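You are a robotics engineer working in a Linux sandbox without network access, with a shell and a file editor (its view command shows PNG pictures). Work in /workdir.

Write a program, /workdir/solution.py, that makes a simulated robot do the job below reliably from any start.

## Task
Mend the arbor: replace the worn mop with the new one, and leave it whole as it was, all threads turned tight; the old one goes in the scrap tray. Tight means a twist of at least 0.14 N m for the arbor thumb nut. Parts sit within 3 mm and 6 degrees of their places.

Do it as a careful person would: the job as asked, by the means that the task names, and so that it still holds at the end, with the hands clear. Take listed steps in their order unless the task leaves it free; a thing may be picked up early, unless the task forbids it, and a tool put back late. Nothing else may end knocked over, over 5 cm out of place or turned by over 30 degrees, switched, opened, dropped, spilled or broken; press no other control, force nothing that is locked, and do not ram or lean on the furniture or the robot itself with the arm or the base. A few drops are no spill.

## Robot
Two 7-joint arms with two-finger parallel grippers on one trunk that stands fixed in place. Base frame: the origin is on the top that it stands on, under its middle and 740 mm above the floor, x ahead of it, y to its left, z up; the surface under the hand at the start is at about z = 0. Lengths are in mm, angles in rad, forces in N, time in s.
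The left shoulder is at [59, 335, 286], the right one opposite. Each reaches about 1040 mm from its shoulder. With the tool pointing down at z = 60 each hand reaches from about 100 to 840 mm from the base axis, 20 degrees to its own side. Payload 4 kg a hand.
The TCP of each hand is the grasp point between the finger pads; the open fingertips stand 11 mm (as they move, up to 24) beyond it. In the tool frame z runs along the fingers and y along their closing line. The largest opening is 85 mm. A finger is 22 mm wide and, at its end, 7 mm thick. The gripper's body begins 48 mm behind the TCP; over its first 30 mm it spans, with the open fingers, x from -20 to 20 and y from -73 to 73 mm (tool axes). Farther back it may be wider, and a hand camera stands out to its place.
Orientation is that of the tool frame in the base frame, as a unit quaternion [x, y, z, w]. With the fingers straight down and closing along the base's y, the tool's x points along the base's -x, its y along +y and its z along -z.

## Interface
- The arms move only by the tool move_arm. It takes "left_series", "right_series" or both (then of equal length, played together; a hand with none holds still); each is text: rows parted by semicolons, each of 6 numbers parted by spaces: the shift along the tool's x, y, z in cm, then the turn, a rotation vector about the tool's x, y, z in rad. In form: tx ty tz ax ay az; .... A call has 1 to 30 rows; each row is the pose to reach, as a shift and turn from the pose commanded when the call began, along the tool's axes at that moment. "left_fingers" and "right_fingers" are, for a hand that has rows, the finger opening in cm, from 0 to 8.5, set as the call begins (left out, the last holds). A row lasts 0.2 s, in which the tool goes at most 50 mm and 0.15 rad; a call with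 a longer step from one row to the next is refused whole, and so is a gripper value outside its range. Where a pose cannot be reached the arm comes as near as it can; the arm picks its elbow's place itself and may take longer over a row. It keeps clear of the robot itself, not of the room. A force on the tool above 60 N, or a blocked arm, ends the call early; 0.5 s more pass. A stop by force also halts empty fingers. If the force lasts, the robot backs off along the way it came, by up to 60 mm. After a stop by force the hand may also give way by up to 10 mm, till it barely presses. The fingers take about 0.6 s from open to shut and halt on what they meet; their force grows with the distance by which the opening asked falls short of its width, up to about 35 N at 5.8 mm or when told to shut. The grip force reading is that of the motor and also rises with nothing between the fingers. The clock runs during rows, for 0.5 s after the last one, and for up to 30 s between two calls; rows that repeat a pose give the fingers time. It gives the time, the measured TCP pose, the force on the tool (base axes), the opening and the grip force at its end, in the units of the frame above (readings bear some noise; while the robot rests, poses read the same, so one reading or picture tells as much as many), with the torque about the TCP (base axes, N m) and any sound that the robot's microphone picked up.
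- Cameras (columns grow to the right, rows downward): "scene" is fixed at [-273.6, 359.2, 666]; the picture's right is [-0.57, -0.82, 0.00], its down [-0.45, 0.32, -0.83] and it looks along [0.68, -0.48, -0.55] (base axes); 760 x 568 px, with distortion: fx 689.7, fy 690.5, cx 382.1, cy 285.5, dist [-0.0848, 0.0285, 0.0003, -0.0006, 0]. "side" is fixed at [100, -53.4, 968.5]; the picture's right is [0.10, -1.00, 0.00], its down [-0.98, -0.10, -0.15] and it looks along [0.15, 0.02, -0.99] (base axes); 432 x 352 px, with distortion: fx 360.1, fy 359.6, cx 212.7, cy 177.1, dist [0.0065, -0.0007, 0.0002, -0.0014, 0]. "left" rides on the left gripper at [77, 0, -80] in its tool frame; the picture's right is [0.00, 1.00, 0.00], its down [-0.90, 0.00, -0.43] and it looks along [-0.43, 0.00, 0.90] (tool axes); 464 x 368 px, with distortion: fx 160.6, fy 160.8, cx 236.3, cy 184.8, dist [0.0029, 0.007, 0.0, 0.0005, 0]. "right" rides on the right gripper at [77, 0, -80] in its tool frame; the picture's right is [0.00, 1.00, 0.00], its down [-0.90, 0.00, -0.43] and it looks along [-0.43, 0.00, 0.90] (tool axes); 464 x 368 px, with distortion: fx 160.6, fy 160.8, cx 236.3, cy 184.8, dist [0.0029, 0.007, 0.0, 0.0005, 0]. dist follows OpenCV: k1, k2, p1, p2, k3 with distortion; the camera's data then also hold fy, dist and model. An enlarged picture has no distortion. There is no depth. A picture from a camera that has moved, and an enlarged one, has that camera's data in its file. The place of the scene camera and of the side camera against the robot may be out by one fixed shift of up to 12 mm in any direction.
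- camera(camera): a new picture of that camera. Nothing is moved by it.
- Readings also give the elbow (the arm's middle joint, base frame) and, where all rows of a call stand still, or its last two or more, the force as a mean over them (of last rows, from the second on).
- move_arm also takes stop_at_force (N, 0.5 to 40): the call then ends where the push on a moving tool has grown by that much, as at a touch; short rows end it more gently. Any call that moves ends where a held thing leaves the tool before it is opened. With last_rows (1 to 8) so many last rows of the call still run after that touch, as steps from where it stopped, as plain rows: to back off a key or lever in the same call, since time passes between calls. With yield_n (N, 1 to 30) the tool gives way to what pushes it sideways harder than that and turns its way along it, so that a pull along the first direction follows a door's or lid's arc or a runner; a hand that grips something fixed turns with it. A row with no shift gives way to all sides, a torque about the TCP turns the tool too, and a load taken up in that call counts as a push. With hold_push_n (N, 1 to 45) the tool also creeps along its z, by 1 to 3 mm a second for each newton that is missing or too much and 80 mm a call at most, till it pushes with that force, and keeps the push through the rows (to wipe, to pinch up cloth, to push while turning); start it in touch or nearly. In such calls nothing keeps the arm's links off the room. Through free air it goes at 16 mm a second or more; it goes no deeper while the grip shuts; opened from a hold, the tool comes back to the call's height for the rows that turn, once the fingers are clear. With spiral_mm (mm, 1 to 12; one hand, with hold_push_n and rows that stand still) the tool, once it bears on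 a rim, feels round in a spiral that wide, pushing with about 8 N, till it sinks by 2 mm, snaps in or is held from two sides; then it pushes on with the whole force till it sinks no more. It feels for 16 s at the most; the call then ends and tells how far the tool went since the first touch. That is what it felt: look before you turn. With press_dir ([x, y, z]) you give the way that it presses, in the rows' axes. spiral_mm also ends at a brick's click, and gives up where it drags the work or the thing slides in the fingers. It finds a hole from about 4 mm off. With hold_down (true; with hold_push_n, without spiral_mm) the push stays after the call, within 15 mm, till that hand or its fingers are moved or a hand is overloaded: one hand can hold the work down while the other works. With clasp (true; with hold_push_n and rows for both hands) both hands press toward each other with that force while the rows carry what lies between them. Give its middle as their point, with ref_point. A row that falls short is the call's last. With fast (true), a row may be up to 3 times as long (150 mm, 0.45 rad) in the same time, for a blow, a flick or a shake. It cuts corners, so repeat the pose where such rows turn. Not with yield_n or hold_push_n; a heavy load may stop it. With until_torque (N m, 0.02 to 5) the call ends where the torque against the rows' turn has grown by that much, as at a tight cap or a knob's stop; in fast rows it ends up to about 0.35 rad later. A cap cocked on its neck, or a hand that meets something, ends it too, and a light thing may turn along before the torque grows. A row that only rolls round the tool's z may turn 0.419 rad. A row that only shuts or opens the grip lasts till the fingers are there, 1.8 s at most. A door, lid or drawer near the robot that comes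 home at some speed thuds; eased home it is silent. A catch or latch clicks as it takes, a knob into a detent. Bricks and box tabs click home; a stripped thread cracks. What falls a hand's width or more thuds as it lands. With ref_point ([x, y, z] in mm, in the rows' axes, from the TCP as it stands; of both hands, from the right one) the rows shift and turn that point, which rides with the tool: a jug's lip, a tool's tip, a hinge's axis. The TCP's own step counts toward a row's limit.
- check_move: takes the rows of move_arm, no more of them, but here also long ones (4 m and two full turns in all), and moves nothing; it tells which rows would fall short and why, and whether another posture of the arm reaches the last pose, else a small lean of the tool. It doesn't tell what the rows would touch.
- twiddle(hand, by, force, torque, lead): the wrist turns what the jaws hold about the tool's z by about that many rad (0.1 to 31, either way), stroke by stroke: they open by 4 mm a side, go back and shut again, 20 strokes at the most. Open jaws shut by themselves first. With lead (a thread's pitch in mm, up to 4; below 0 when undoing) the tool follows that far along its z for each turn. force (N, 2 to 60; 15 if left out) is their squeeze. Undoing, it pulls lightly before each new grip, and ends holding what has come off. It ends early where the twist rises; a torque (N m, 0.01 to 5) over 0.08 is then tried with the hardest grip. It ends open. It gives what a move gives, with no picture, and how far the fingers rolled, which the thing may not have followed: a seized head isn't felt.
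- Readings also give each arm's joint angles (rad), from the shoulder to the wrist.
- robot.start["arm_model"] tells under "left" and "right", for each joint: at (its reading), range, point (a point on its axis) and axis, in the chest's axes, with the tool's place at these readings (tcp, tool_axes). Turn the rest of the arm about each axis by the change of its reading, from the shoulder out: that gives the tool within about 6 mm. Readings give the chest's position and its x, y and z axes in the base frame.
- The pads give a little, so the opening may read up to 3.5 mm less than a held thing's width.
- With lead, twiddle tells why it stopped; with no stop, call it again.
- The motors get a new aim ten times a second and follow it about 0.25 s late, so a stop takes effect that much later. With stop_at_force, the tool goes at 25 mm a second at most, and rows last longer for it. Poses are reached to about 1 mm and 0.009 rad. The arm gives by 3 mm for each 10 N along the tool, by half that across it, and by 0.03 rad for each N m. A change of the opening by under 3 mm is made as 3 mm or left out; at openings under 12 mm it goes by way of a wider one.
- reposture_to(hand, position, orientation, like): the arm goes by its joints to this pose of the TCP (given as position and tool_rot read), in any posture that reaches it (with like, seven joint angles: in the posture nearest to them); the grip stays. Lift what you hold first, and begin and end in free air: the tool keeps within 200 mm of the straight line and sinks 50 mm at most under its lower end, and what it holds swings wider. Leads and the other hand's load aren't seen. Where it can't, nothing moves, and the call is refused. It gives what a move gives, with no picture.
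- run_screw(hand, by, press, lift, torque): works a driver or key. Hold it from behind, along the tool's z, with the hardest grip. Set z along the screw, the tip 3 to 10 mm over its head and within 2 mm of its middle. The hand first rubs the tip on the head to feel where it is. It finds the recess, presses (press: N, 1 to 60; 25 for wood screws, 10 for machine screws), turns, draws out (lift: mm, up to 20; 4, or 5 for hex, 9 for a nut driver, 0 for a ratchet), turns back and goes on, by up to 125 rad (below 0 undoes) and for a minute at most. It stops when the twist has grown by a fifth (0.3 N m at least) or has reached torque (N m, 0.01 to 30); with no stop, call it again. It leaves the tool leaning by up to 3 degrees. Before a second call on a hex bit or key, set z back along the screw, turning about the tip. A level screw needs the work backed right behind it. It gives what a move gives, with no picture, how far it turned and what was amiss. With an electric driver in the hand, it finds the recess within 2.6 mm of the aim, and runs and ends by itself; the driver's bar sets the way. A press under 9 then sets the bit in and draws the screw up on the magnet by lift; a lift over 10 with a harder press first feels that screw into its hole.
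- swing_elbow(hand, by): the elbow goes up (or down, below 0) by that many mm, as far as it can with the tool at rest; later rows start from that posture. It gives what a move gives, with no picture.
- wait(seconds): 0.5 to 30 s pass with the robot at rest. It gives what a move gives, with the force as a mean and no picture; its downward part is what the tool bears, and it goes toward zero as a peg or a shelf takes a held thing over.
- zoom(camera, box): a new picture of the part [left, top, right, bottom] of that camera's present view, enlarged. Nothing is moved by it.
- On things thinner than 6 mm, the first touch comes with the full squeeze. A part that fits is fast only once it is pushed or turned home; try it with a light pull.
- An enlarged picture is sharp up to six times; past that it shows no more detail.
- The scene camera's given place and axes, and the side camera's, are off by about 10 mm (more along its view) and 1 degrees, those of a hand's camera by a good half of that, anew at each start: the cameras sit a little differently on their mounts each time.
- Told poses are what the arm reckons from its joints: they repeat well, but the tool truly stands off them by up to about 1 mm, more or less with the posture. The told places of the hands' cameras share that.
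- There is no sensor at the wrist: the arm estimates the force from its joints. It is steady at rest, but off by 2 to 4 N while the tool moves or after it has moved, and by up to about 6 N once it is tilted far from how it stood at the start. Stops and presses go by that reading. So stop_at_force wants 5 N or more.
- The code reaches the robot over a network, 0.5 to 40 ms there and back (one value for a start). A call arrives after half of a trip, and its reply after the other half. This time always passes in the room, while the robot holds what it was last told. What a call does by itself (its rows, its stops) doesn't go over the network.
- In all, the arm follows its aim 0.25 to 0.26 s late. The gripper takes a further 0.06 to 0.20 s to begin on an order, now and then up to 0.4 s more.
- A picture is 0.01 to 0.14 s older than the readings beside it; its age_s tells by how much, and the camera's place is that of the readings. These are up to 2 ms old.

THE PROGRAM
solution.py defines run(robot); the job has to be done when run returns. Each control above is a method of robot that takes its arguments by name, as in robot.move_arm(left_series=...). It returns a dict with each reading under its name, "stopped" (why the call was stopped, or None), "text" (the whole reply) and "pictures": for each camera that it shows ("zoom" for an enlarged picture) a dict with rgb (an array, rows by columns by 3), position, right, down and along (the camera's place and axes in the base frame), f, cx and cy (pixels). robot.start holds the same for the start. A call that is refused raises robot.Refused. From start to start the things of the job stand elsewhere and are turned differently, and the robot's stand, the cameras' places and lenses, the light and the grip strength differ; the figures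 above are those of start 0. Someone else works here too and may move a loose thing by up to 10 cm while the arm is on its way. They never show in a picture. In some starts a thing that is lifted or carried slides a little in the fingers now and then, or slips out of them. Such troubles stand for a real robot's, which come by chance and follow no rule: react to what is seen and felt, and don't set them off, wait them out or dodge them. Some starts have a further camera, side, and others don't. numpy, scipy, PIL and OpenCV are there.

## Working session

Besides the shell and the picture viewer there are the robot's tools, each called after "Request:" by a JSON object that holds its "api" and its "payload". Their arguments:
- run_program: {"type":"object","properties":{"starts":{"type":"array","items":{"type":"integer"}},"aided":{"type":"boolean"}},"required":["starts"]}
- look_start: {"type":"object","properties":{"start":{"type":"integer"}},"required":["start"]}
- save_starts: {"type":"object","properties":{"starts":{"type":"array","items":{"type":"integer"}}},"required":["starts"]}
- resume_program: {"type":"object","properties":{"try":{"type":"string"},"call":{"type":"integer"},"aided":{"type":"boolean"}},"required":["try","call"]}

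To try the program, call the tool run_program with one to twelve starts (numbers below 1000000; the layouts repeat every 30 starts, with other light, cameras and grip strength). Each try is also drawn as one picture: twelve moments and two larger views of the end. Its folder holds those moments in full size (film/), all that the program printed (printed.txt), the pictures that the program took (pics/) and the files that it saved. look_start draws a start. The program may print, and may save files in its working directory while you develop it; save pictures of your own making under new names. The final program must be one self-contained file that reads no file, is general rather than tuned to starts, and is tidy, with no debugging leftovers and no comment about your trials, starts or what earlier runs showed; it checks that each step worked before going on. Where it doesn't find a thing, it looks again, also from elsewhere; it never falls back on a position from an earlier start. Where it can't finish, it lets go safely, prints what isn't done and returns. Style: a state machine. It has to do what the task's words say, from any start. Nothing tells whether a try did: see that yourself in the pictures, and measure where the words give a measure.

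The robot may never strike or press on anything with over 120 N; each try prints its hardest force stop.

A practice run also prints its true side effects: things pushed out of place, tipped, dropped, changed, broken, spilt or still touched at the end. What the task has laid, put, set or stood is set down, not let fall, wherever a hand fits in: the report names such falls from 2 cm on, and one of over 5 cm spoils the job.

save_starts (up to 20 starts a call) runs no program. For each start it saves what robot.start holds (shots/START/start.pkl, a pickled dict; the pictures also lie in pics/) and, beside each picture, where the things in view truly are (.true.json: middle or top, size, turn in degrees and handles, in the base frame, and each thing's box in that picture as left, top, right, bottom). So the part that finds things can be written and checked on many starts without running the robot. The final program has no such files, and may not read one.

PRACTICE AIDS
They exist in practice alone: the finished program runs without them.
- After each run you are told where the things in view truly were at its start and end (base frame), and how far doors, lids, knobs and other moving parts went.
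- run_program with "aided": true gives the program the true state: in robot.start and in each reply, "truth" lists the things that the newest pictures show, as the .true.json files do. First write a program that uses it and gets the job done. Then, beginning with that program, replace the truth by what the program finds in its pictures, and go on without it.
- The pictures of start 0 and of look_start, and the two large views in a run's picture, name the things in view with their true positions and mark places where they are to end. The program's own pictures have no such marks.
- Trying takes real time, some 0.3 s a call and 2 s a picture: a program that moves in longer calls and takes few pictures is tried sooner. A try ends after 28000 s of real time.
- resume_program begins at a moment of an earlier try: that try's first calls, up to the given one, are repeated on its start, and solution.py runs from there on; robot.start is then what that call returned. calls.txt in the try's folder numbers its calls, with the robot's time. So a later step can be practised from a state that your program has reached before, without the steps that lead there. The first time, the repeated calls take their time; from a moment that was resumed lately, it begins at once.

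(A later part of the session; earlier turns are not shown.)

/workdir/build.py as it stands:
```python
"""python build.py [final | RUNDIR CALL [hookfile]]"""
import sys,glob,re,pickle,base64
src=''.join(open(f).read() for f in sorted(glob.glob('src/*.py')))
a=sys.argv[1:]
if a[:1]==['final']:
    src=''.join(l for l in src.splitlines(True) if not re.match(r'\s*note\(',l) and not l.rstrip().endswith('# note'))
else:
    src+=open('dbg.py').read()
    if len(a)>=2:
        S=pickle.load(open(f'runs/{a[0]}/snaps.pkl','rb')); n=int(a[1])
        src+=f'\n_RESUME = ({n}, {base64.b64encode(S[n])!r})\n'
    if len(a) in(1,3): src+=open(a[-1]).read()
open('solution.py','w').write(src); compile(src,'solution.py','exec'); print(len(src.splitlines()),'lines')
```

```bash
cd /workdir && cat src/20_arm.py src/30_survey.py src/35_room.py
```

```text
# ---------------------------------------------------------------- the arm and its camera

SHOULDER = np.array([59.0, -335.0])                 # the right one; the right arm does the work
OVERVIEW = np.array([300.0, 30.0, 300.0])
ROLL_STEP = 0.2
TABLE_TINT = np.array([0.81, 1.0, 0.86])            # its red, green and blue in neutral light


def series(rows):
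    return ";".join(" ".join(f"{value:.5f}" for value in row) for row in rows)


def turn_between(axes, other):
    """The turn from one set of tool axes to another, as a rotation vector about the first."""
    return Rotation.from_matrix(axes.T @ other).as_rotvec()


def bearing(point, shoulder=SHOULDER):
    return math.atan2(point[1] - shoulder[1], point[0] - shoulder[0])


def yaw_range(point):
    """The yaws that the wrist can take over a point."""
    return bearing(point) - math.radians(350), bearing(point) - math.radians(25)


class Dropped(Exception):
    """What the fingers carried is no longer between them."""


class Arm:
    """The right arm. Rows count from the commanded pose, so that pose is tracked as `aim`."""

    def __init__(self, robot):
        self.robot = robot
        self.lens = robot.start["pictures"]["right"]
        self.mount = np.zeros(6)
        self.gains = np.ones(3)                     # for red, green and blue
        self.yaw = 0.0
        self.load = None                            # the width of what is being carried
        self.read(robot.start)
        self.adopt_measured()

    def read(self, reply):
        self.position = np.array(reply["right_position"], float)
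        self.axes = Rotation.from_quat(reply["right_tool_rot"]).as_matrix()
        self.force = np.array(reply["right_wrist_force"], float)
        self.twist = reply["right_moment"][2]
        self.gap = reply["right_finger_gap"]
        self.stopped = reply["stopped"]

    def set_aim(self, position, yaw, normal):
        self.aim, self.yaw, self.normal = np.array(position, float), yaw, unit(normal)
        self.aim_axes = tool_axes(self.yaw, self.normal)

    def adopt_measured(self):
        normal = -self.axes[:, 2]
        self.set_aim(self.position, self.yaw - turn_between(tool_axes(self.yaw, normal), self.axes)[2], normal)

    def call(self, rows, opening=None, **options):
        if opening is not None:
            options["right_fingers"] = round(opening / 10, 2)
            self.load = None
        self.read(self.robot.move_arm(right_series=series(rows), **options))
        if self.load and (self.gap < self.load - 6 or "left the tool" in (self.stopped or "")):
            self.load = None
            self.adopt_measured()
            raise Dropped

    def move(self, position, yaw=None, normal=None, step=45.0, rest=0, **options):
        """Go to a pose along a straight line. False if the tool did not get there.

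        With `rest` it then stands still for so many rows, and has to be in free air.
        """
        start = np.r_[self.aim, self.yaw, self.normal]
        way = np.r_[position, self.yaw if yaw is None else yaw,
                    self.normal if normal is None else normal] - start
        passed = [tool_axes(pose[3], unit(pose[4:])) for pose in np.linspace(start, start + way, 17)]
        turn = 16 * max(np.linalg.norm(turn_between(*pair)) for pair in zip(passed, passed[1:]))
        count = max(1, math.ceil(np.linalg.norm(way[:3]) / step), math.ceil(turn / 0.135))
        poses = [start + way * min(1.0, (i + 1) / count) for i in range(count + rest)]
        for batch in np.array_split(poses, math.ceil(len(poses) / (21 if turn > 2.8 else 30))):
            self.call([np.r_[self.aim_axes.T @ (pose[:3] - self.aim) / 10,
                             turn_between(self.aim_axes, tool_axes(pose[3], unit(pose[4:])))]
                       for pose in batch], **options)
            end = batch[-1]
            if self.stopped:
                end = start + way * ((self.position - start[:3]) @ way[:3]) / max(way[:3] @ way[:3], 1e-6)
            self.set_aim(end[:3], end[3], end[4:])
            if self.stopped:
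                if "row's line" not in self.stopped:
                    self.adopt_measured()
                return False
        return self.follow_measured() if rest else True

    def follow_measured(self):
        """Keep the tracked aim from drifting, without taking over the scatter of one landing."""
        miss, twist = self.position - self.aim, turn_between(self.aim_axes, self.axes)
        if np.linalg.norm(miss) > 3 or np.linalg.norm(twist) > 0.03:
            self.adopt_measured()
            return False
        self.aim = self.aim + 0.3 * miss
        self.aim_axes = self.aim_axes @ rotation(0.25 * twist)
        return True

    def roll(self, angle, step=ROLL_STEP, rest=0, **options):
        """Turn about the tool's z, counter-clockwise from above, by less than a full turn."""
        count = max(1, math.ceil(abs(angle) / step))
        turns = angle * np.minimum(1, np.arange(1, count + rest + 1) / count)
        done = 0.0
        for batch in np.array_split(turns, math.ceil(len(turns) / 30)):
            self.call([[0, 0, 0, 0, 0, done - turn] for turn in batch], **options)
            turned = batch[-1] - done
            if self.stopped:
                halfway = self.aim_axes @ rotation([0, 0, -turned / 2])
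                turned = turned / 2 - turn_between(halfway, self.axes)[2]
            self.yaw += turned
            self.aim_axes = self.aim_axes @ rotation([0, 0, -turned])
            done += turned
            if self.stopped:
                return False
        return True

    def grip(self, opening):
        self.call([np.zeros(6)], opening=opening)

    def feel_in(self):
        """Feel round for the pin that the held part bears on, and push the part down over it."""
        self.call([np.zeros(6)] * 2, hold_push_n=8, spiral_mm=4)
        self.adopt_measured()

    def unfold(self):
        """Go to the overview pose in the plain posture, from which the whole table is in reach."""
        self.move(at(self.aim, max(self.aim[2], 230)))
        self.move(OVERVIEW + [0, -60, 20], normal=UP, rest=1)
        heading = bearing(OVERVIEW)
        try:
            self.read(self.robot.reposture_to(
                hand="right", position=OVERVIEW.tolist(), orientation=[0.0, 1.0, 0.0, 0.0],
                like=[heading, 0.35, 0.0, 1.45, 0.0, 1.35, math.pi - heading]))
            self.set_aim(OVERVIEW, 0.0, UP)
        except self.robot.Refused:
            pass
        self.move(OVERVIEW, 0.0, UP, rest=1)

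    def zoom(self, box):
        picture = self.robot.zoom(camera="right", box=[int(round(side)) for side in box])["pictures"]["zoom"]
        return View(dict(picture, rgb=picture["rgb"] * self.gains), self.position, self.mount)

    def balance_white(self):
        """Take the cast of light and camera out of later pictures, going by the bare table."""
        table = np.median(self.zoom(TableMap.TILES[0]).rgb, (0, 1)) + 1
        gains = TABLE_TINT * table[1] / table
        note("gains", table, gains)
        if np.abs(np.log(gains)).max() < 0.4:
            self.gains = gains

    def look(self, points, radius):
        """An enlarged picture of all that lies within `radius` of the points."""
        place, axes = camera_pose(self.position, self.axes, self.mount)
        local = (np.atleast_2d(points) - place) @ axes.T
        depth = np.maximum(local[:, 2:], 20.0)
        pixels = [self.lens["cx"], self.lens["cy"]] + self.lens["f"] * local[:, :2] / depth
        margin = self.lens["f"] * radius * np.linalg.norm(local, axis=1, keepdims=True) / depth ** 2
        low, high = (pixels - margin).min(0), (pixels + margin).max(0)
        frame = np.array(self.lens["rgb"].shape[1::-1])
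        half = frame / 2 * np.clip(np.max((high - low) / frame), 1 / 6, 1)
        middle = np.clip((low + high) / 2, half, frame - half)
        return self.zoom([*(middle - half), *(middle + half)])


def park_left_hand(robot):
    """Draw the idle hand back from the work and out to its own side, elbow and all."""
    shoulder = SHOULDER * [1, -1]
    start = np.array(robot.start["left_position"])
    axes = Rotation.from_quat(robot.start["left_tool_rot"]).as_matrix()
    corners = [start, [345, start[1], 290], [320, 580, 290], [200, 640, 290]]
    places = np.vstack([np.linspace(a, b, count + 1)[1:] for a, b, count in zip(corners, corners[1:], (6, 17, 6))])
    reply = robot.move_arm(left_series=series(
        np.r_[axes.T @ (place - start) / 10, axes.T @ UP * (bearing(place, shoulder) - bearing(start, shoulder))]
        for place in places))
    try:
        robot.reposture_to(hand="left", position=reply["left_position"], orientation=reply["left_tool_rot"],
                           like=[-bearing(places[-1], shoulder), 0.25, 0.0, 1.7, 0.0, 1.2,
                                 math.pi + bearing(start, shoulder)])
    except robot.Refused:
        pass


# ---------------------------------------------------------------- the table from above

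class TableMap:
    """The table in cells, sorted by colour. Rows run along x, columns along y."""

    CORNER, SHAPE, CELL, LEVEL = np.array([60.0, -540.0]), (290, 580), 2.0, 10.0
    TILES = ([0, 0, 260, 210], [204, 0, 464, 210])  # of the hand camera, clear of the fingers

    def __init__(self, views):
        self.eye = views[0].place
        self.seen = np.zeros(self.SHAPE, bool)
        tone = np.zeros(self.SHAPE + (3,))
        for view in views:
            top, seen = view.top_view(self.CORNER, self.SHAPE, self.LEVEL, self.CELL)
            top, overlap = np.log(top + 3), seen & self.seen
            if overlap.any():
                top += np.median((tone - top)[overlap], 0)
            tone[seen & ~self.seen] = top[seen & ~self.seen]
            self.seen |= seen
        red, green, blue = np.moveaxis(tone, -1, 0)
        colour = np.stack([red - green, blue - green, green], -1)
        self.colour = colour - np.median(colour[self.seen], 0)
        redder, bluer, lighter = np.moveaxis(self.colour, -1, 0)
        greener = np.exp(lighter) * (1 - np.exp(blue - green))      # glare leaves this as it is
        greener -= np.median(greener[self.seen])

        self.green = self.seen & (red < green - 0.04) & (greener > 0.17)
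        self.red = self.seen & (red > green + 0.45) & (red > blue + 0.45)
        self.bare = (self.seen & ~self.green
                     & (np.abs(redder) < 0.16) & (np.abs(bluer) < 0.17) & (np.abs(lighter) < 0.65))
        self.coloured_like = {
            NEW_MOP: (np.abs(red - green - 0.03) < 0.11) & (red < blue + 0.33) & (lighter > 0.25),
            WORN_MOP: (redder > 0.22) & (bluer > -0.35) & (lighter < 0.25) & ~self.red,
            FLANGE: (redder > 0.11) & (redder < 0.4) & (bluer > -0.05) & (lighter > -0.6),
            COLLAR: (lighter < -0.6) & ~self.red,
            NUT: (redder > 0.25) & (bluer < -0.36) & ~self.red}

    def point(self, cell, z):
        """The place at height z that shows in a cell."""
        ray = at(self.CORNER + np.asarray(cell) * self.CELL, self.LEVEL) - self.eye
        return self.eye + ray * (z - self.eye[2]) / ray[2]

    def behind(self, point):
        """The place on the table that a raised point hides."""
        return self.eye + (point - self.eye) * (self.LEVEL - self.eye[2]) / (point[2] - self.eye[2])

    def share(self, mask, outer, inner=0.0):
        """How much of a disc or ring about each cell lies in the mask."""
        reach = int(outer / self.CELL)
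        radius = np.hypot(*np.mgrid[-reach:reach + 1, -reach:reach + 1]) * self.CELL
        disc = ((radius <= outer) & (radius >= inner)).astype(np.float32)
        return cv2.filter2D(mask.astype(np.float32), -1, disc / disc.sum())

    def peaks(self, score, least, z, apart, count=3):
        found = []
        while len(found) < count and score.max() > least:
            cell = np.unravel_index(score.argmax(), score.shape)
            found.append(self.point(cell, z))
            cv2.circle(score, (int(cell[1]), int(cell[0])), int(apart / self.CELL), 0.0, -1)
        return found

    def arbors(self):
        """Green plates with something standing in the middle, the likeliest first."""
        score = (self.share(self.green, 62, 30) + 0.3 * self.share(~self.green & ~self.bare, 25)
                 - self.share(self.green, 100, 75) - self.share(self.coloured_like[NEW_MOP] & self.seen, 100, 75))
        return self.peaks(score, 0.45, BASE_HEIGHT, 90)

    def blots(self, part):
        """Patches of a loose part's colour and size, the likeliest first."""
        mask, size = self.coloured_like[part] & self.seen, part.radius
        score = (self.share(mask, 0.9 * size, 0.45 * size) - self.share(mask | ~self.seen, size + 16, size + 7)
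                 - self.share(self.coloured_like[NEW_MOP] & self.seen, size + 45, size + 25))
        return self.peaks(score, 0.25, part.height + 4, size + 15, count=4)

    def tray(self):
        """The middle of the red tray, if all of it shows."""
        solid = (self.share(self.red, 6) > 0.5).astype(np.uint8)
        count, labels, stats, _ = cv2.connectedComponentsWithStats(solid)
        if count < 2:
            return None
        cells = np.argwhere(labels == 1 + stats[1:, cv2.CC_STAT_AREA].argmax())
        middle, size, _ = cv2.minAreaRect(cells.astype(np.float32))
        return self.point(middle, 0.75 * TRAY_RIM) if min(size) * self.CELL > 110 else None

    def leaflet_foot(self):
        """Points along the foot of the white leaflet that stands at the back."""
        white = (self.share(self.coloured_like[NEW_MOP] & self.seen, 8) > 0.4).astype(np.uint8)
        count, labels, stats, _ = cv2.connectedComponentsWithStats(white)
        wide = [label for label in range(1, count) if stats[label, cv2.CC_STAT_WIDTH] * self.CELL > 90]
        sheet = np.isin(labels, wide)[:, ::10]
        sheet[:int((330 - self.CORNER[0]) / self.CELL)] = False
        return [self.point((rows.argmax(), 10 * i), 0.0) for i, rows in enumerate(sheet.T) if rows.any()]

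    def free_spots(self):
        """Places on the bare table, each with its distance from anything else."""
        bare = cv2.medianBlur(self.bare.astype(np.uint8), 3)
        room = cv2.distanceTransform(bare, cv2.DIST_L2, 5)[::3, ::3] * self.CELL
        cells = np.argwhere(room >= min(25, room.max()))
        return self.CORNER + cells * 3 * self.CELL, room[tuple(cells.T)]


# ---------------------------------------------------------------- how the hand takes and lays a part

HAND = np.array([[0, -62, -63, 24], [0, 0, -63, 24], [0, 62, -63, 24],      # balls that cover its body,
                 [77, -32, -85, 24], [77, 0, -85, 24], [77, 32, -85, 24],   # its camera and the wrist:
                 [0, 0, -125, 42], [0, 0, -210, 50], [0, 0, -300, 55]])     # tool x, y, z and radius
ROBOT_FEET = [(0, 0, 95, 999), (60, 335, 65, 999), (60, -335, 65, 999)]     # x, y, radius, height
BACK_OF_BENCH = (1400, 0, 920, 999)
WRIST_LENGTH = 310.0
WRIST_NEAR, WRIST_FAR = 245.0, 520.0                # from the shoulder, for a hand that is free to lean
REACH_LOW, REACH_HIGH = 705.0, 660.0                # its limits over the table and at travelling height
TRAVEL = 200.0                                      # TCP height at which a held part clears the spindle
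UNDERHAND, OVERHAND = 0.58, 1.05                    # how far it can lean over a table, camera down and up

Pose = namedtuple("Pose", "place yaw normal")


def distance(a, b):
    return np.linalg.norm(np.asarray(a)[..., :2] - np.asarray(b)[..., :2], axis=-1)


def reach_normal(point):
    """The tool's lean that brings a point on the table within reach: none, but very near or far."""
    away = distance(point, SHOULDER)
    sine = np.clip((np.clip(away, WRIST_NEAR, REACH_LOW) - away) / WRIST_LENGTH, -0.55, 0.45)
    return at(unit(point[:2] - SHOULDER) * sine, math.sqrt(1 - sine ** 2))


def aloft(place, normal):
    """The place at travelling height over another, drawn in if the arm would not reach it."""
    too_far = max(0.0, distance(place + WRIST_LENGTH * normal, SHOULDER) - REACH_HIGH)
    return at(place[:2] - too_far * unit(place[:2] - SHOULDER), max(place[2], TRAVEL))


def leaned(yaw, angle):
    """The normal of a tool that leans toward its camera's side."""
    return UP * math.cos(angle) + tool_axes(yaw)[:, 0] * math.sin(angle)


def skew_of(part, axis):
    """By how much a held part leans toward the camera; all but the nut are alike either way up."""
    skew = math.atan2(axis[0], -axis[2])
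    return skew if part is NUT else (skew + 1.3) % math.pi - 1.3


def gripping_pose(part, fit, yaw):
    """Along its axis where it stands or leans, from above where it lies, aslant where it is upside down."""
    middle = middle_of(part, fit)
    if lean(fit.axis) < 36:
        normal = fit.axis if lean(fit.axis) else reach_normal(middle)
        return Pose(middle + (part.grip - part.height / 2) * normal, yaw, normal)
    if lean(fit.axis) < 150:
        normal = reach_normal(middle)
        return Pose(middle + 19 * normal, yaw, normal)
    normal = leaned(yaw, UNDERHAND)
    return Pose(middle + 13 * normal + 10 * UP, yaw, normal)


def laying_pose(part, hold, spot, yaw):
    """In which a part, held as `hold` tells in the tool frame, touches down as nearly upright as can be."""
    angle = -np.clip(skew_of(part, hold.axis), -UNDERHAND, OVERHAND)
    normal = leaned(yaw, angle) if abs(angle) > 0.07 else reach_normal(spot)
    axes = tool_axes(yaw, normal)
    return Pose(spot + resting_height(part, axes @ hold.axis) * UP - axes @ middle_of(part, hold), yaw, normal)


def strain(place, axes, things):
    """How ill a pose suits the arm: 0 where the hand clears all things and the wrist is at ease."""
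    things, balls = np.array(things), place + HAND[:, :3] @ axes.T
    clear = np.maximum(distance(balls[:, None], things) - things[:, 2], balls[:, 2:] - things[:, 3]) - HAND[:, 3:]
    wrist = place - WRIST_LENGTH * axes[:, 2]
    reach, outward = distance(wrist, SHOULDER), SHOULDER[1] - wrist[1]      # outward lies the room's wall
    return (0.5 * np.maximum(0, 15 - clear.min(0)).sum() + 0.2 * max(0, WRIST_NEAR - reach, reach - WRIST_FAR)
            + 0.3 * max(0, outward) + 8 * abs(axes[:2, 2] @ unit(place[:2] - SHOULDER)))


def pinch(place, axes, opening, things):
    """How far the open fingers come too close to low things, each (x, y, radius)."""
    return sum(max(0, 4 + thing[2] - (np.abs((thing[:2] - place[:2]) @ axes[:2, :2]) - [11, opening / 2 + 8]).max())
               for thing in things)
```

```bash
cd /workdir && cat dbg.py hook_drop.py tr.py rs.py sl.py ed.py; ls runs | tail -30
```

```text
# ================================================================ development aid (not in the final program)
import pickle as _pickle, sys as _sys, traceback as _tb, builtins as _b
np.set_printoptions(precision=2, suppress=True, linewidth=220, legacy='1.25')
_LOG = []
_TRUTH = {}
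_TRACE = []
_PARTS = ("arbor thumb nut", "arbor collar", "arbor flange", "worn mop", "new mop")


def _fmt(a):
    if isinstance(a, float):
        return "%.2f" % a
    if isinstance(a, tuple):
        return "(" + " ".join(_fmt(x) for x in a) + ")"
    return str(a)


def note(*a):
    _TRACE.append("    NOTE " + " ".join(_fmt(x) for x in a))


def print(*a):
    _TRACE.append("PRINT " + " ".join(str(x) for x in a))
    _b.print(*a)


class _Spy:
    def __init__(self, robot):
        self._robot = robot
        self.start = robot.start
        self.Refused = robot.Refused
        self.n = 0
        self.last = robot.start
        self.state = None
        self._truth(robot.start)

    def _truth(self, r):
        for t in r.get("truth") or []:
            if "centre" not in t or "yaw" not in t or t["name"] == "arbor flange" and abs(t["centre"][2] - 62) < 1.5:
                continue
            old = _TRUTH.get(t["name"])
            if old and t["name"] not in _PARTS and (np.linalg.norm(np.array(old["centre"]) - t["centre"]) > 2.5 or abs(old["yaw"] - t["yaw"]) > 2.5) and t["name"] in ("polishing arbor", "scrap tray", "mop peg board", "arbor leaflet"):
                _TRACE.append(f"MOVED {t['name']} {old['centre']} {old['yaw']} -> {t['centre']} {t['yaw']}")
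            elif old and t["name"] in _PARTS and np.linalg.norm(np.array(old["centre"]) - t["centre"]) > 3 and "right_position" in self.last and np.linalg.norm(np.array(t["centre"]) - self.last["right_position"]) > 40:
                _TRACE.append(f"MOVED {t['name']} {old['centre']} -> {t['centre']} tilt {t['tilt']}")
            _TRUTH[t["name"]] = t

    def __getattr__(self, name):
        def call(**k):
            f = _sys._getframe(1)
            who = []
            while f and len(who) < 30 and f.f_code.co_name != "run":
                who.append(f.f_code.co_name); f = f.f_back
            job = f.f_locals.get("self") if f else None
            if job is not None and (job.state, job.part) != self.state:
                self.state = (job.state, job.part)
                _TRACE.append(f"STATE {job.state.name} {job.part.name} after {self.n}")
            r = getattr(self._robot, name)(**k)
            self.n += 1
            if name in ("zoom", "camera"):
                self._truth(r)
                p = list(r["pictures"].values())[0]
                q = dict(p); q["rgb"] = cv2.imencode(".jpg", p["rgb"], [cv2.IMWRITE_JPEG_QUALITY, 97, cv2.IMWRITE_JPEG_SAMPLING_FACTOR, cv2.IMWRITE_JPEG_SAMPLING_FACTOR_444])[1]
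                _LOG.append(dict(n=self.n, pic=q, tcp=self.last["right_position"], gap=self.last["right_finger_gap"], truth=r.get("truth"), box=k.get("box"), who=who,
                                 mount=job.arm.mount.copy() if job else None, state=self.state and (self.state[0].name, self.state[1].name)))
                _TRACE.append(f"  #{self.n} picture {len(_LOG) - 1} {k.get('box')}")
            elif "right_position" in r:
                self.last = r
                self._truth(r)
                M = Rotation.from_quat(r["right_tool_rot"]).as_matrix()
                extra = [l for l in r["text"].split("\n") if not l.startswith(("time", "left_", "right_", "chest", "left joints", "right joints", "stopped"))]
                tr = [(t["name"].split()[-1][:3] if "mop" not in t["name"] else t["name"][:3], t["centre"], t["yaw"], t["tilt"]) for t in r.get("truth") or [] if t["name"] in _PARTS and np.linalg.norm(np.array(t["centre"]) - r["right_position"]) < 32]
                opts = {a: b for a, b in k.items() if "series" not in a and b is not None} if name == "move_arm" else name
                _TRACE.append(" ".join(str(x) for x in (f"  #{self.n} t{r['time']}", who[1] if len(who) > 1 else "", opts or "", r["right_position"], "yaw %.1f" % math.degrees(math.atan2(-M[1, 0], -M[0, 0])), "lean %.1f" % lean(-M[:, 2]),
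                      "F", r["right_wrist_force"], "Mz", r["right_moment"][2], "gap", r["right_finger_gap"], r["right_finger_force"], "j7", r["right_joint angles"][6], "E", [round(x) for x in r["right_elbow"]], "j3", r["right_joint angles"][2], ("STOP " + r["stopped"][:110]) if r["stopped"] else "", extra or "", tr or "")))
            return r
        return call


OFFSET = np.zeros(3)
_RESUME = None
_SNAPS = {}
_BYNAME = {p.name: p for p in OLD_STACK + NEW_STACK}


def _plain(x):
    if isinstance(x, Part): return ("P", x.name)
    if isinstance(x, State): return ("S", x.name)
    if isinstance(x, Fit): return ("F", [_plain(y) for y in x])
    if isinstance(x, TableMap): return ("T", _plain({k: v for k, v in x.__dict__.items() if k != "colour"}))
    if isinstance(x, Counter): return ("C", [])
    if isinstance(x, dict): return ("D", [(_plain(k), _plain(v)) for k, v in x.items()])
    if isinstance(x, list): return ("L", [_plain(y) for y in x])
    return ("V", x)


def _rich(x):
    k, v = x
    if k == "P": return _BYNAME[v]
    if k == "S": return State[v]
    if k == "F": return Fit(*[_rich(y) for y in v])
    if k == "T":
        t = TableMap.__new__(TableMap); t.__dict__.update(_rich(v)); return t
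    if k == "C": return Counter()
    if k == "D": return {_rich(a): _rich(b) for a, b in v}
    if k == "L": return [_rich(y) for y in v]
    return v


def _snap(job, n):
    import zlib
    arm = {k: v for k, v in job.arm.__dict__.items() if k != "robot"}
    arm["lens"] = dict(cx=arm["lens"]["cx"], cy=arm["lens"]["cy"], f=arm["lens"]["f"], rgb=np.zeros(arm["lens"]["rgb"].shape[:2] + (0,)))
    _SNAPS[n] = zlib.compress(_pickle.dumps((_plain({k: v for k, v in job.__dict__.items() if k not in ("robot", "arm")}), arm)))


def _hook(job):
    pass


def _start(robot):
    import zlib, base64
    if _RESUME is None:
        job = Job(robot)
    else:
        robot.n, blob = _RESUME
        state, arm = _pickle.loads(zlib.decompress(base64.b64decode(blob)))
        job = Job.__new__(Job); job.__dict__.update(_rich(state)); job.robot = robot
        job.arm = Arm.__new__(Arm); job.arm.__dict__.update(arm); job.arm.robot = robot
        robot.last = dict(right_position=job.arm.position.tolist(), right_finger_gap=job.arm.gap)
    for s in State:
        if s is not State.DONE:
            def wrapped(f=getattr(job, s.name.lower())):
                _snap2(job, robot.n); return f()
            _WRAP[s.name.lower()] = wrapped
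    job.__class__ = type("Job", (Job,), {k: (lambda self, w=w: w()) for k, w in _WRAP.items()})
    _hook(job)
    job.run()


_WRAP = {}


def _snap2(job, n):
    if n not in _SNAPS: _snap(job, n)


def run(robot):
    try:
        _start(_Spy(robot))
    except Exception:
        _TRACE.append("CRASH " + _tb.format_exc())
        _b.print(_tb.format_exc()[-600:])
    finally:
        _pickle.dump(_LOG, open("log.pkl", "wb"))
        _pickle.dump(_SNAPS, open("snaps.pkl", "wb"))
        open("trace.txt", "w").write("\n".join(_TRACE) + "\n")

def _hook(job):
    rng = np.random.default_rng(int(abs(job.robot.start["right_position"][0] * 1000 + job.robot.start["right_wrist_force"][0] * 77 + job.robot.start["pictures"]["right"]["rgb"].sum())))
    plain = Arm.move
    count = Counter()
    def move(self, position, yaw=None, normal=None, **k):
        length = np.linalg.norm(position - self.aim)
        over_tip = job.arbor is not None and distance(self.aim, job.arbor) < 8 and distance(position, job.arbor) < 8
        if self.load and not over_tip and count[job.part] < 1 and job.state in (State.LIFT, State.SET_DOWN, State.FIT_ON) and rng.random() < length / 450:
            count[job.part] += 1
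            f = rng.random()
            plain(self, self.aim + f * (position - self.aim), None if yaw is None else self.yaw + f * (yaw - self.yaw), **k)
            _TRACE.append(f"PRINT DROP {job.part.name} at {self.position}")
            self.grip(min(85, self.gap + 6))
            self.grip(0)
            self.adopt_measured()
            raise Dropped
        return plain(self, position, yaw, normal, **k)
    Arm.move = move
    job.__class__.thread_on = lambda self: State.DONE
"""python tr.py RUN FROM TO : compact trace"""
import sys,re
a,b=int(sys.argv[2]),int(sys.argv[3]); n=0
for l in open(f'runs/{sys.argv[1]}/trace.txt'):
    m=re.match(r'  #(\d+)',l) or re.search(r'after (\d+)$',l)
    if m: n=int(m[1])
    if a<=n<=b and 'picture' not in l:
        l=re.sub(r't[\d.]+ (move|roll) ','',l.rstrip()); l=l.replace("'stop_at_force': ",'sf').replace("'right_fingers': ",'f').replace('stopped in row','row').replace(' (right hand)','')
        l=re.sub(r'the force on the tool changed by as much as was asked;[^\[]*','force ',l); l=re.sub(r' Mz \S+| j7 \S+ E \[[^]]*\] j3 \S+','',l) if len(sys.argv)<5 else l
        print(l.strip()[:230])
"""python rs.py PREFIX : summary of runs"""
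import sys,glob,re
for d in sorted(glob.glob(f'runs/{sys.argv[1]}_start*')):
    T=open(d+'/trace.txt').read()
    E=[(eval(m[2]),m[1]) for m in re.finditer(r'#(\d+) t.* E (\[[^\]]*\])',T)]
    ey=min(E,key=lambda e:e[0][1]); ez=min(E,key=lambda e:e[0][2]); ex=max(E,key=lambda e:e[0][0])
    hp=re.findall(r'hardest press[^\']*',T)
    print(d[5:],'Eymin',ey,'Ezmin',ez,'Exmax',ex,'twist',re.findall(r'NOTE twist (\S+)',T)[-2:],hp[-1:] )
    print('    entered',re.findall(r'NOTE entered (\S+)',T),'felt',re.findall(r'NOTE felt (\S+)',T),'seated',re.findall(r'NOTE seated (\S+)',T),'slid',re.findall(r'NOTE held [a-z ]+ (\S+)',T))
    n=0
    for l in T.split('\n'):
        m=re.match(r'  #(\d+)',l)
        if m:n=m[1]
        if l.startswith(('PRINT','MOVED','CRASH')) and 'mended' not in l: print('   ',n,l)
"""python sl.py RUN 'indices' [W] : pictures of a run's log"""
import pickle,sys,cv2,numpy as np
from mont import grid,save
L=pickle.load(open('runs/'+sys.argv[1]+'/log.pkl','rb'))
idx=eval(sys.argv[2]); W=int(sys.argv[3]) if len(sys.argv)>3 else 380
ims=[]
for i in idx:
    im=cv2.imdecode(L[i]['pic']['rgb'],1); im=cv2.resize(im,(W,int(W*0.79)),interpolation=cv2.INTER_AREA).copy()
    cv2.putText(im,f"{i} #{L[i]['n']} {L[i]['state'][0]}",(5,20),0,.6,(255,255,0),2); ims.append(im)
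save('pics/log.png',grid(ims,max(1,1540//W)))
def sub(f,a,b):
    s=open(f).read(); assert s.count(a)==1,(f,a,s.count(a)); open(f,'w').write(s.replace(a,b))
def between(f,a,b,new):
    s=open(f).read(); i=s.index(a); j=s.index(b,i); open(f,'w').write(s[:i]+new+s[j:])
J='src/40_job.py'; S='src/30_survey.py'; R='src/35_room.py'; A='src/20_arm.py'; P='src/05_parts.py'; VI='src/10_vision.py'
029_start110
029_start112
029_start113
029_start115
029_start117
029_start118
029_start120
029_start127
033_start120
033_start127
033_start201
033_start217
033_start223
033_start231
033_start240
033_start247
033_start255
033_start257
033_start27
033_start28
034_start301
034_start303
034_start304
034_start305
034_start309
034_start311
034_start312
034_start318
034_start322
034_start324
```

```bash
cd /workdir && python build.py final && python rs.py 034 | cut -c1-170 | grep -v "^    entered" | head -150
```

```text
1339 lines
034_start301 Eymin ([204, -325, 681], '1') Ezmin ([25, 3, 541], '54') Exmax ([240, -67, 560], '164') twist [] []
    115 PRINT DROP collar at [269.   22.8 200.4]
    115 MOVED arbor collar [269.0, 22.0, 180.0] -> [222.0, -35.0, 9.0] tilt 90
    120 PRINT collar: it slipped out
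    150 PRINT DROP flange at [408.  132.5 197.5]
    150 MOVED arbor flange [408.0, 132.0, 175.0] -> [408.0, 132.0, 4.0] tilt 0
    156 PRINT flange: it slipped out
    178 PRINT DROP worn mop at [320.5 -43.  200.1]
    178 MOVED worn mop [320.0, -43.0, 185.0] -> [320.0, -45.0, 21.0] tilt 35
    183 PRINT worn mop: it slipped out
    202 PRINT worn mop: not where it was
    222 PRINT worn mop: not where it was
    241 PRINT worn mop: not where it was
    260 PRINT worn mop: not where it was
    279 PRINT worn mop: not where it was
    298 PRINT worn mop: not where it was
    317 PRINT worn mop: not where it was
    320 PRINT Not done: the new mop is not on the arbor; the flange is not on the arbor; the collar is not on the arbor; the thumb nut is not on the arbor; the worn mop i
034_start303 Eymin ([76, -334, 706], '369') Ezmin ([51, 77, 392], '352') Exmax ([280, -99, 561], '344') twist [] []
    116 PRINT DROP collar at [300.5 108.  102.9]
    116 MOVED arbor collar [300.0, 108.0, 83.0] -> [316.0, 121.0, 10.0] tilt 10
    117 MOVED arbor collar [316.0, 121.0, 10.0] -> [317.0, 124.0, 8.0] tilt 0
    122 PRINT collar: it slipped out
    195 PRINT DROP new mop at [217.6 153.5 200.1]
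    195 MOVED new mop [217.0, 153.0, 184.0] -> [217.0, 153.0, 12.0] tilt 12
    200 PRINT new mop: it slipped out
    221 PRINT new mop: it leaned when it was gripped
    321 PRINT DROP thumb nut at [262.5  59.2 200. ]
    321 MOVED arbor thumb nut [263.0, 59.0, 179.0] -> [324.0, 124.0, 15.0] tilt 90
    326 PRINT thumb nut: it slipped out
    355 PRINT thumb nut: laid down to stand it upright
034_start304 Eymin ([91, -318, 705], '178') Ezmin ([236, -16, 503], '202') Exmax ([251, -82, 567], '256') twist [] []
    97 PRINT DROP thumb nut at [336.1  47.9 183. ]
    97 MOVED arbor thumb nut [337.0, 47.0, 164.0] -> [337.0, 48.0, 7.0] tilt 0
    103 PRINT thumb nut: it slipped out
    145 PRINT DROP flange at [236.   47.3 200.5]
    145 MOVED arbor flange [236.0, 47.0, 178.0] -> [300.0, -6.0, 4.0] tilt 180
    150 PRINT flange: it slipped out
034_start305 Eymin ([198, -362, 682], '1') Ezmin ([289, -50, 501], '234') Exmax ([310, -133, 561], '366') twist [] []
    100 PRINT DROP thumb nut at [185.2 108.   40. ]
    106 PRINT thumb nut: it slipped out
    149 PRINT DROP flange at [280.   28.6 200. ]
    149 MOVED arbor flange [280.0, 28.0, 178.0] -> [329.0, 55.0, 4.0] tilt 180
    154 PRINT flange: it slipped out
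    183 PRINT DROP worn mop at [ 311.  -150.1   49.6]
    189 PRINT worn mop: it slipped out
    260 PRINT flange: the fingers did not get round it
    268 PRINT flange: the fingers did not get round it
    276 PRINT flange: the fingers did not get round it
    284 PRINT flange: the fingers did not get round it
    293 MOVED new mop [423.0, 179.0, 7.0] -> [264.0, 17.0, 97.0] tilt 0
    293 MOVED worn mop [264.0, 16.0, 97.0] -> [312.0, -150.0, 11.0] tilt 0
    315 MOVED arbor collar [384.0, 18.0, 8.0] -> [443.0, 43.0, 8.0] tilt 0
    323 PRINT collar: not where it was
    344 PRINT DROP collar at [442.1  43.3 160. ]
    344 MOVED arbor collar [442.0, 43.0, 139.0] -> [442.0, 45.0, 8.0] tilt 0
    350 PRINT collar: it slipped out
034_start309 Eymin ([240, -435, 652], '1') Ezmin ([275, 18, 383], '280') Exmax ([301, -67, 509], '192') twist [] []
    116 PRINT DROP collar at [353.4 -17.8  89.1]
    116 MOVED arbor collar [354.0, -18.0, 69.0] -> [355.0, 2.0, 10.0] tilt 90
    117 MOVED arbor collar [355.0, 2.0, 10.0] -> [357.0, 7.0, 9.0] tilt 90
    122 PRINT collar: it slipped out
    196 PRINT new mop: it leaned when it was gripped
    197 PRINT DROP new mop at [353.3 142.6 200.8]
    197 MOVED new mop [350.0, 143.0, 185.0] -> [346.0, 141.0, 7.0] tilt 0
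    202 PRINT new mop: it slipped out
    283 PRINT collar: laid down to stand it upright
    324 PRINT DROP thumb nut at [260.2 -14.1 199.7]
    324 MOVED arbor thumb nut [261.0, -14.0, 180.0] -> [330.0, 25.0, 7.0] tilt 180
    329 PRINT thumb nut: it slipped out
    357 MOVED arbor thumb nut [330.0, -433.0, 15.0] -> [333.0, -434.0, 15.0] tilt 90
    359 PRINT thumb nut: laid down to stand it upright
    378 PRINT thumb nut: laid down to stand it upright
034_start311 Eymin ([157, -364, 694], '1') Ezmin ([235, -7, 491], '545') Exmax ([244, -14, 494], '959') twist [] []
    134 PRINT DROP flange at [332.1   7.2 199.8]
    134 MOVED arbor flange [332.0, 7.0, 177.0] -> [328.0, 11.0, 32.0] tilt 180
    139 PRINT flange: it slipped out
    165 PRINT flange: not in sight
    281 PRINT flange: not in sight
    419 PRINT flange: not in sight
    557 PRINT flange: not in sight
    695 PRINT flange: not in sight
    833 PRINT flange: not in sight
    971 PRINT flange: not in sight
    974 PRINT Not done: the new mop is not on the arbor; the flange is not on the arbor; the collar is not on the arbor; the thumb nut is not on the arbor; the worn mop i
034_start312 Eymin ([158, -396, 690], '1') Ezmin ([-13, 51, 448], '318') Exmax ([341, -182, 562], '331') twist [] []
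    96 PRINT DROP thumb nut at [235.1 -54.7 200.1]
    96 MOVED arbor thumb nut [235.0, -54.0, 181.0] -> [317.0, 84.0, 15.0] tilt 90
    97 MOVED arbor thumb nut [317.0, 84.0, 15.0] -> [315.0, 79.0, 15.0] tilt 90
    101 PRINT thumb nut: it slipped out
    143 PRINT DROP collar at [231.9 -53.7 200.4]
    143 MOVED arbor collar [232.0, -53.0, 180.0] -> [422.0, -51.0, 12.0] tilt 47
    144 MOVED arbor collar [422.0, -51.0, 12.0] -> [419.0, -49.0, 8.0] tilt 0
    148 PRINT collar: it slipped out
    173 PRINT DROP flange at [311.7 -72.  159.2]
    173 MOVED arbor flange [312.0, -71.0, 136.0] -> [307.0, -79.0, 4.0] tilt 0
    179 PRINT flange: it slipped out
    321 PRINT thumb nut: laid down to stand it upright
034_start318 Eymin ([200, -322, 683], '1') Ezmin ([65, 18, 522], '61') Exmax ([288, -183, 608], '261') twist [] []
    96 PRINT DROP thumb nut at [357.2  40.5 199.9]
    96 MOVED arbor thumb nut [358.0, 41.0, 181.0] -> [291.0, 42.0, 7.0] tilt 0
    101 PRINT thumb nut: it slipped out
    145 PRINT DROP flange at [419.5 -78.  146.2]
    145 MOVED arbor flange [419.0, -78.0, 124.0] -> [426.0, -50.0, 4.0] tilt 180
    151 PRINT flange: it slipped out
    178 PRINT DROP worn mop at [ 315.5 -172.1  189.5]
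    178 MOVED worn mop [316.0, -172.0, 175.0] -> [316.0, -172.0, 11.0] tilt 0
    184 PRINT worn mop: it slipped out
    257 PRINT flange: the fingers did not get round it
    262 PRINT flange: the fingers did not get round it
    267 PRINT flange: the fingers did not get round it
    272 PRINT flange: the fingers did not get round it
    319 PRINT DROP collar at [263.5 -24.1 140.3]
    319 MOVED arbor collar [263.0, -23.0, 120.0] -> [210.0, 2.0, 9.0] tilt 173
    325 PRINT collar: it slipped out
034_start322 Eymin ([307, -431, 611], '457') Ezmin ([308, -10, 401], '277') Exmax ([401, -392, 525], '455') twist [] []
    97 PRINT DROP thumb nut at [354.4 -24.1 102.5]
    103 PRINT thumb nut: it slipped out
    135 PRINT DROP collar at [191.6 -83.9 102.2]
    141 PRINT collar: it slipped out
    168 PRINT DROP flange at [162.4 108.3  35.5]
    174 PRINT flange: it slipped out
    201 PRINT DROP worn mop at [ 319.2 -151.5   50.1]
    207 PRINT worn mop: it slipped out
    259 PRINT DROP new mop at [375.6 211.7 200.5]
    264 PRINT new mop: it slipped out
    283 PRINT new mop: it leaned when it was gripped
    331 PRINT flange: it slipped out
    353 PRINT flange: it slipped out
    420 PRINT thumb nut: the fingers did not get round it
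    424 PRINT thumb nut: not where it was
    448 PRINT thumb nut: the fingers did not get round it
    456 PRINT thumb nut: the fingers did not get round it
    460 PRINT thumb nut: not where it was
    513 PRINT thumb nut: the fingers did not get round it
    522 PRINT thumb nut: the fingers did not get round it
    531 PRINT thumb nut: the fingers did not get round it
    540 PRINT thumb nut: the fingers did not get round it
    543 PRINT Not done: the thumb nut is not on the arbor; the thumb nut has not been turned tight.
034_start324 Eymin ([151, -317, 696], '403') Ezmin ([198, 36, 440], '321') Exmax ([301, -50, 487], '743') twist [] []
    97 PRINT DROP thumb nut at [221.  127.4 199.3]
    97 MOVED arbor thumb nut [221.0, 128.0, 180.0] -> [221.0, 128.0, 35.0] tilt 0
    102 PRINT thumb nut: it slipped out
    124 PRINT DROP collar at [204.9  93.8 199.5]
    124 MOVED arbor collar [204.0, 93.0, 179.0] -> [219.0, 76.0, 43.0] tilt 107
    125 MOVED arbor collar [219.0, 76.0, 43.0] -> [236.0, 49.0, 8.0] tilt 180
    129 PRINT collar: it slipped out
    154 PRINT DROP flange at [203.9 129.7 199.8]
    154 MOVED arbor flange [203.0, 130.0, 177.0] -> [213.0, 132.0, 32.0] tilt 180
    154 MOVED arbor thumb nut [221.0, 128.0, 35.0] -> [263.0, 152.0, 7.0] tilt 180
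```

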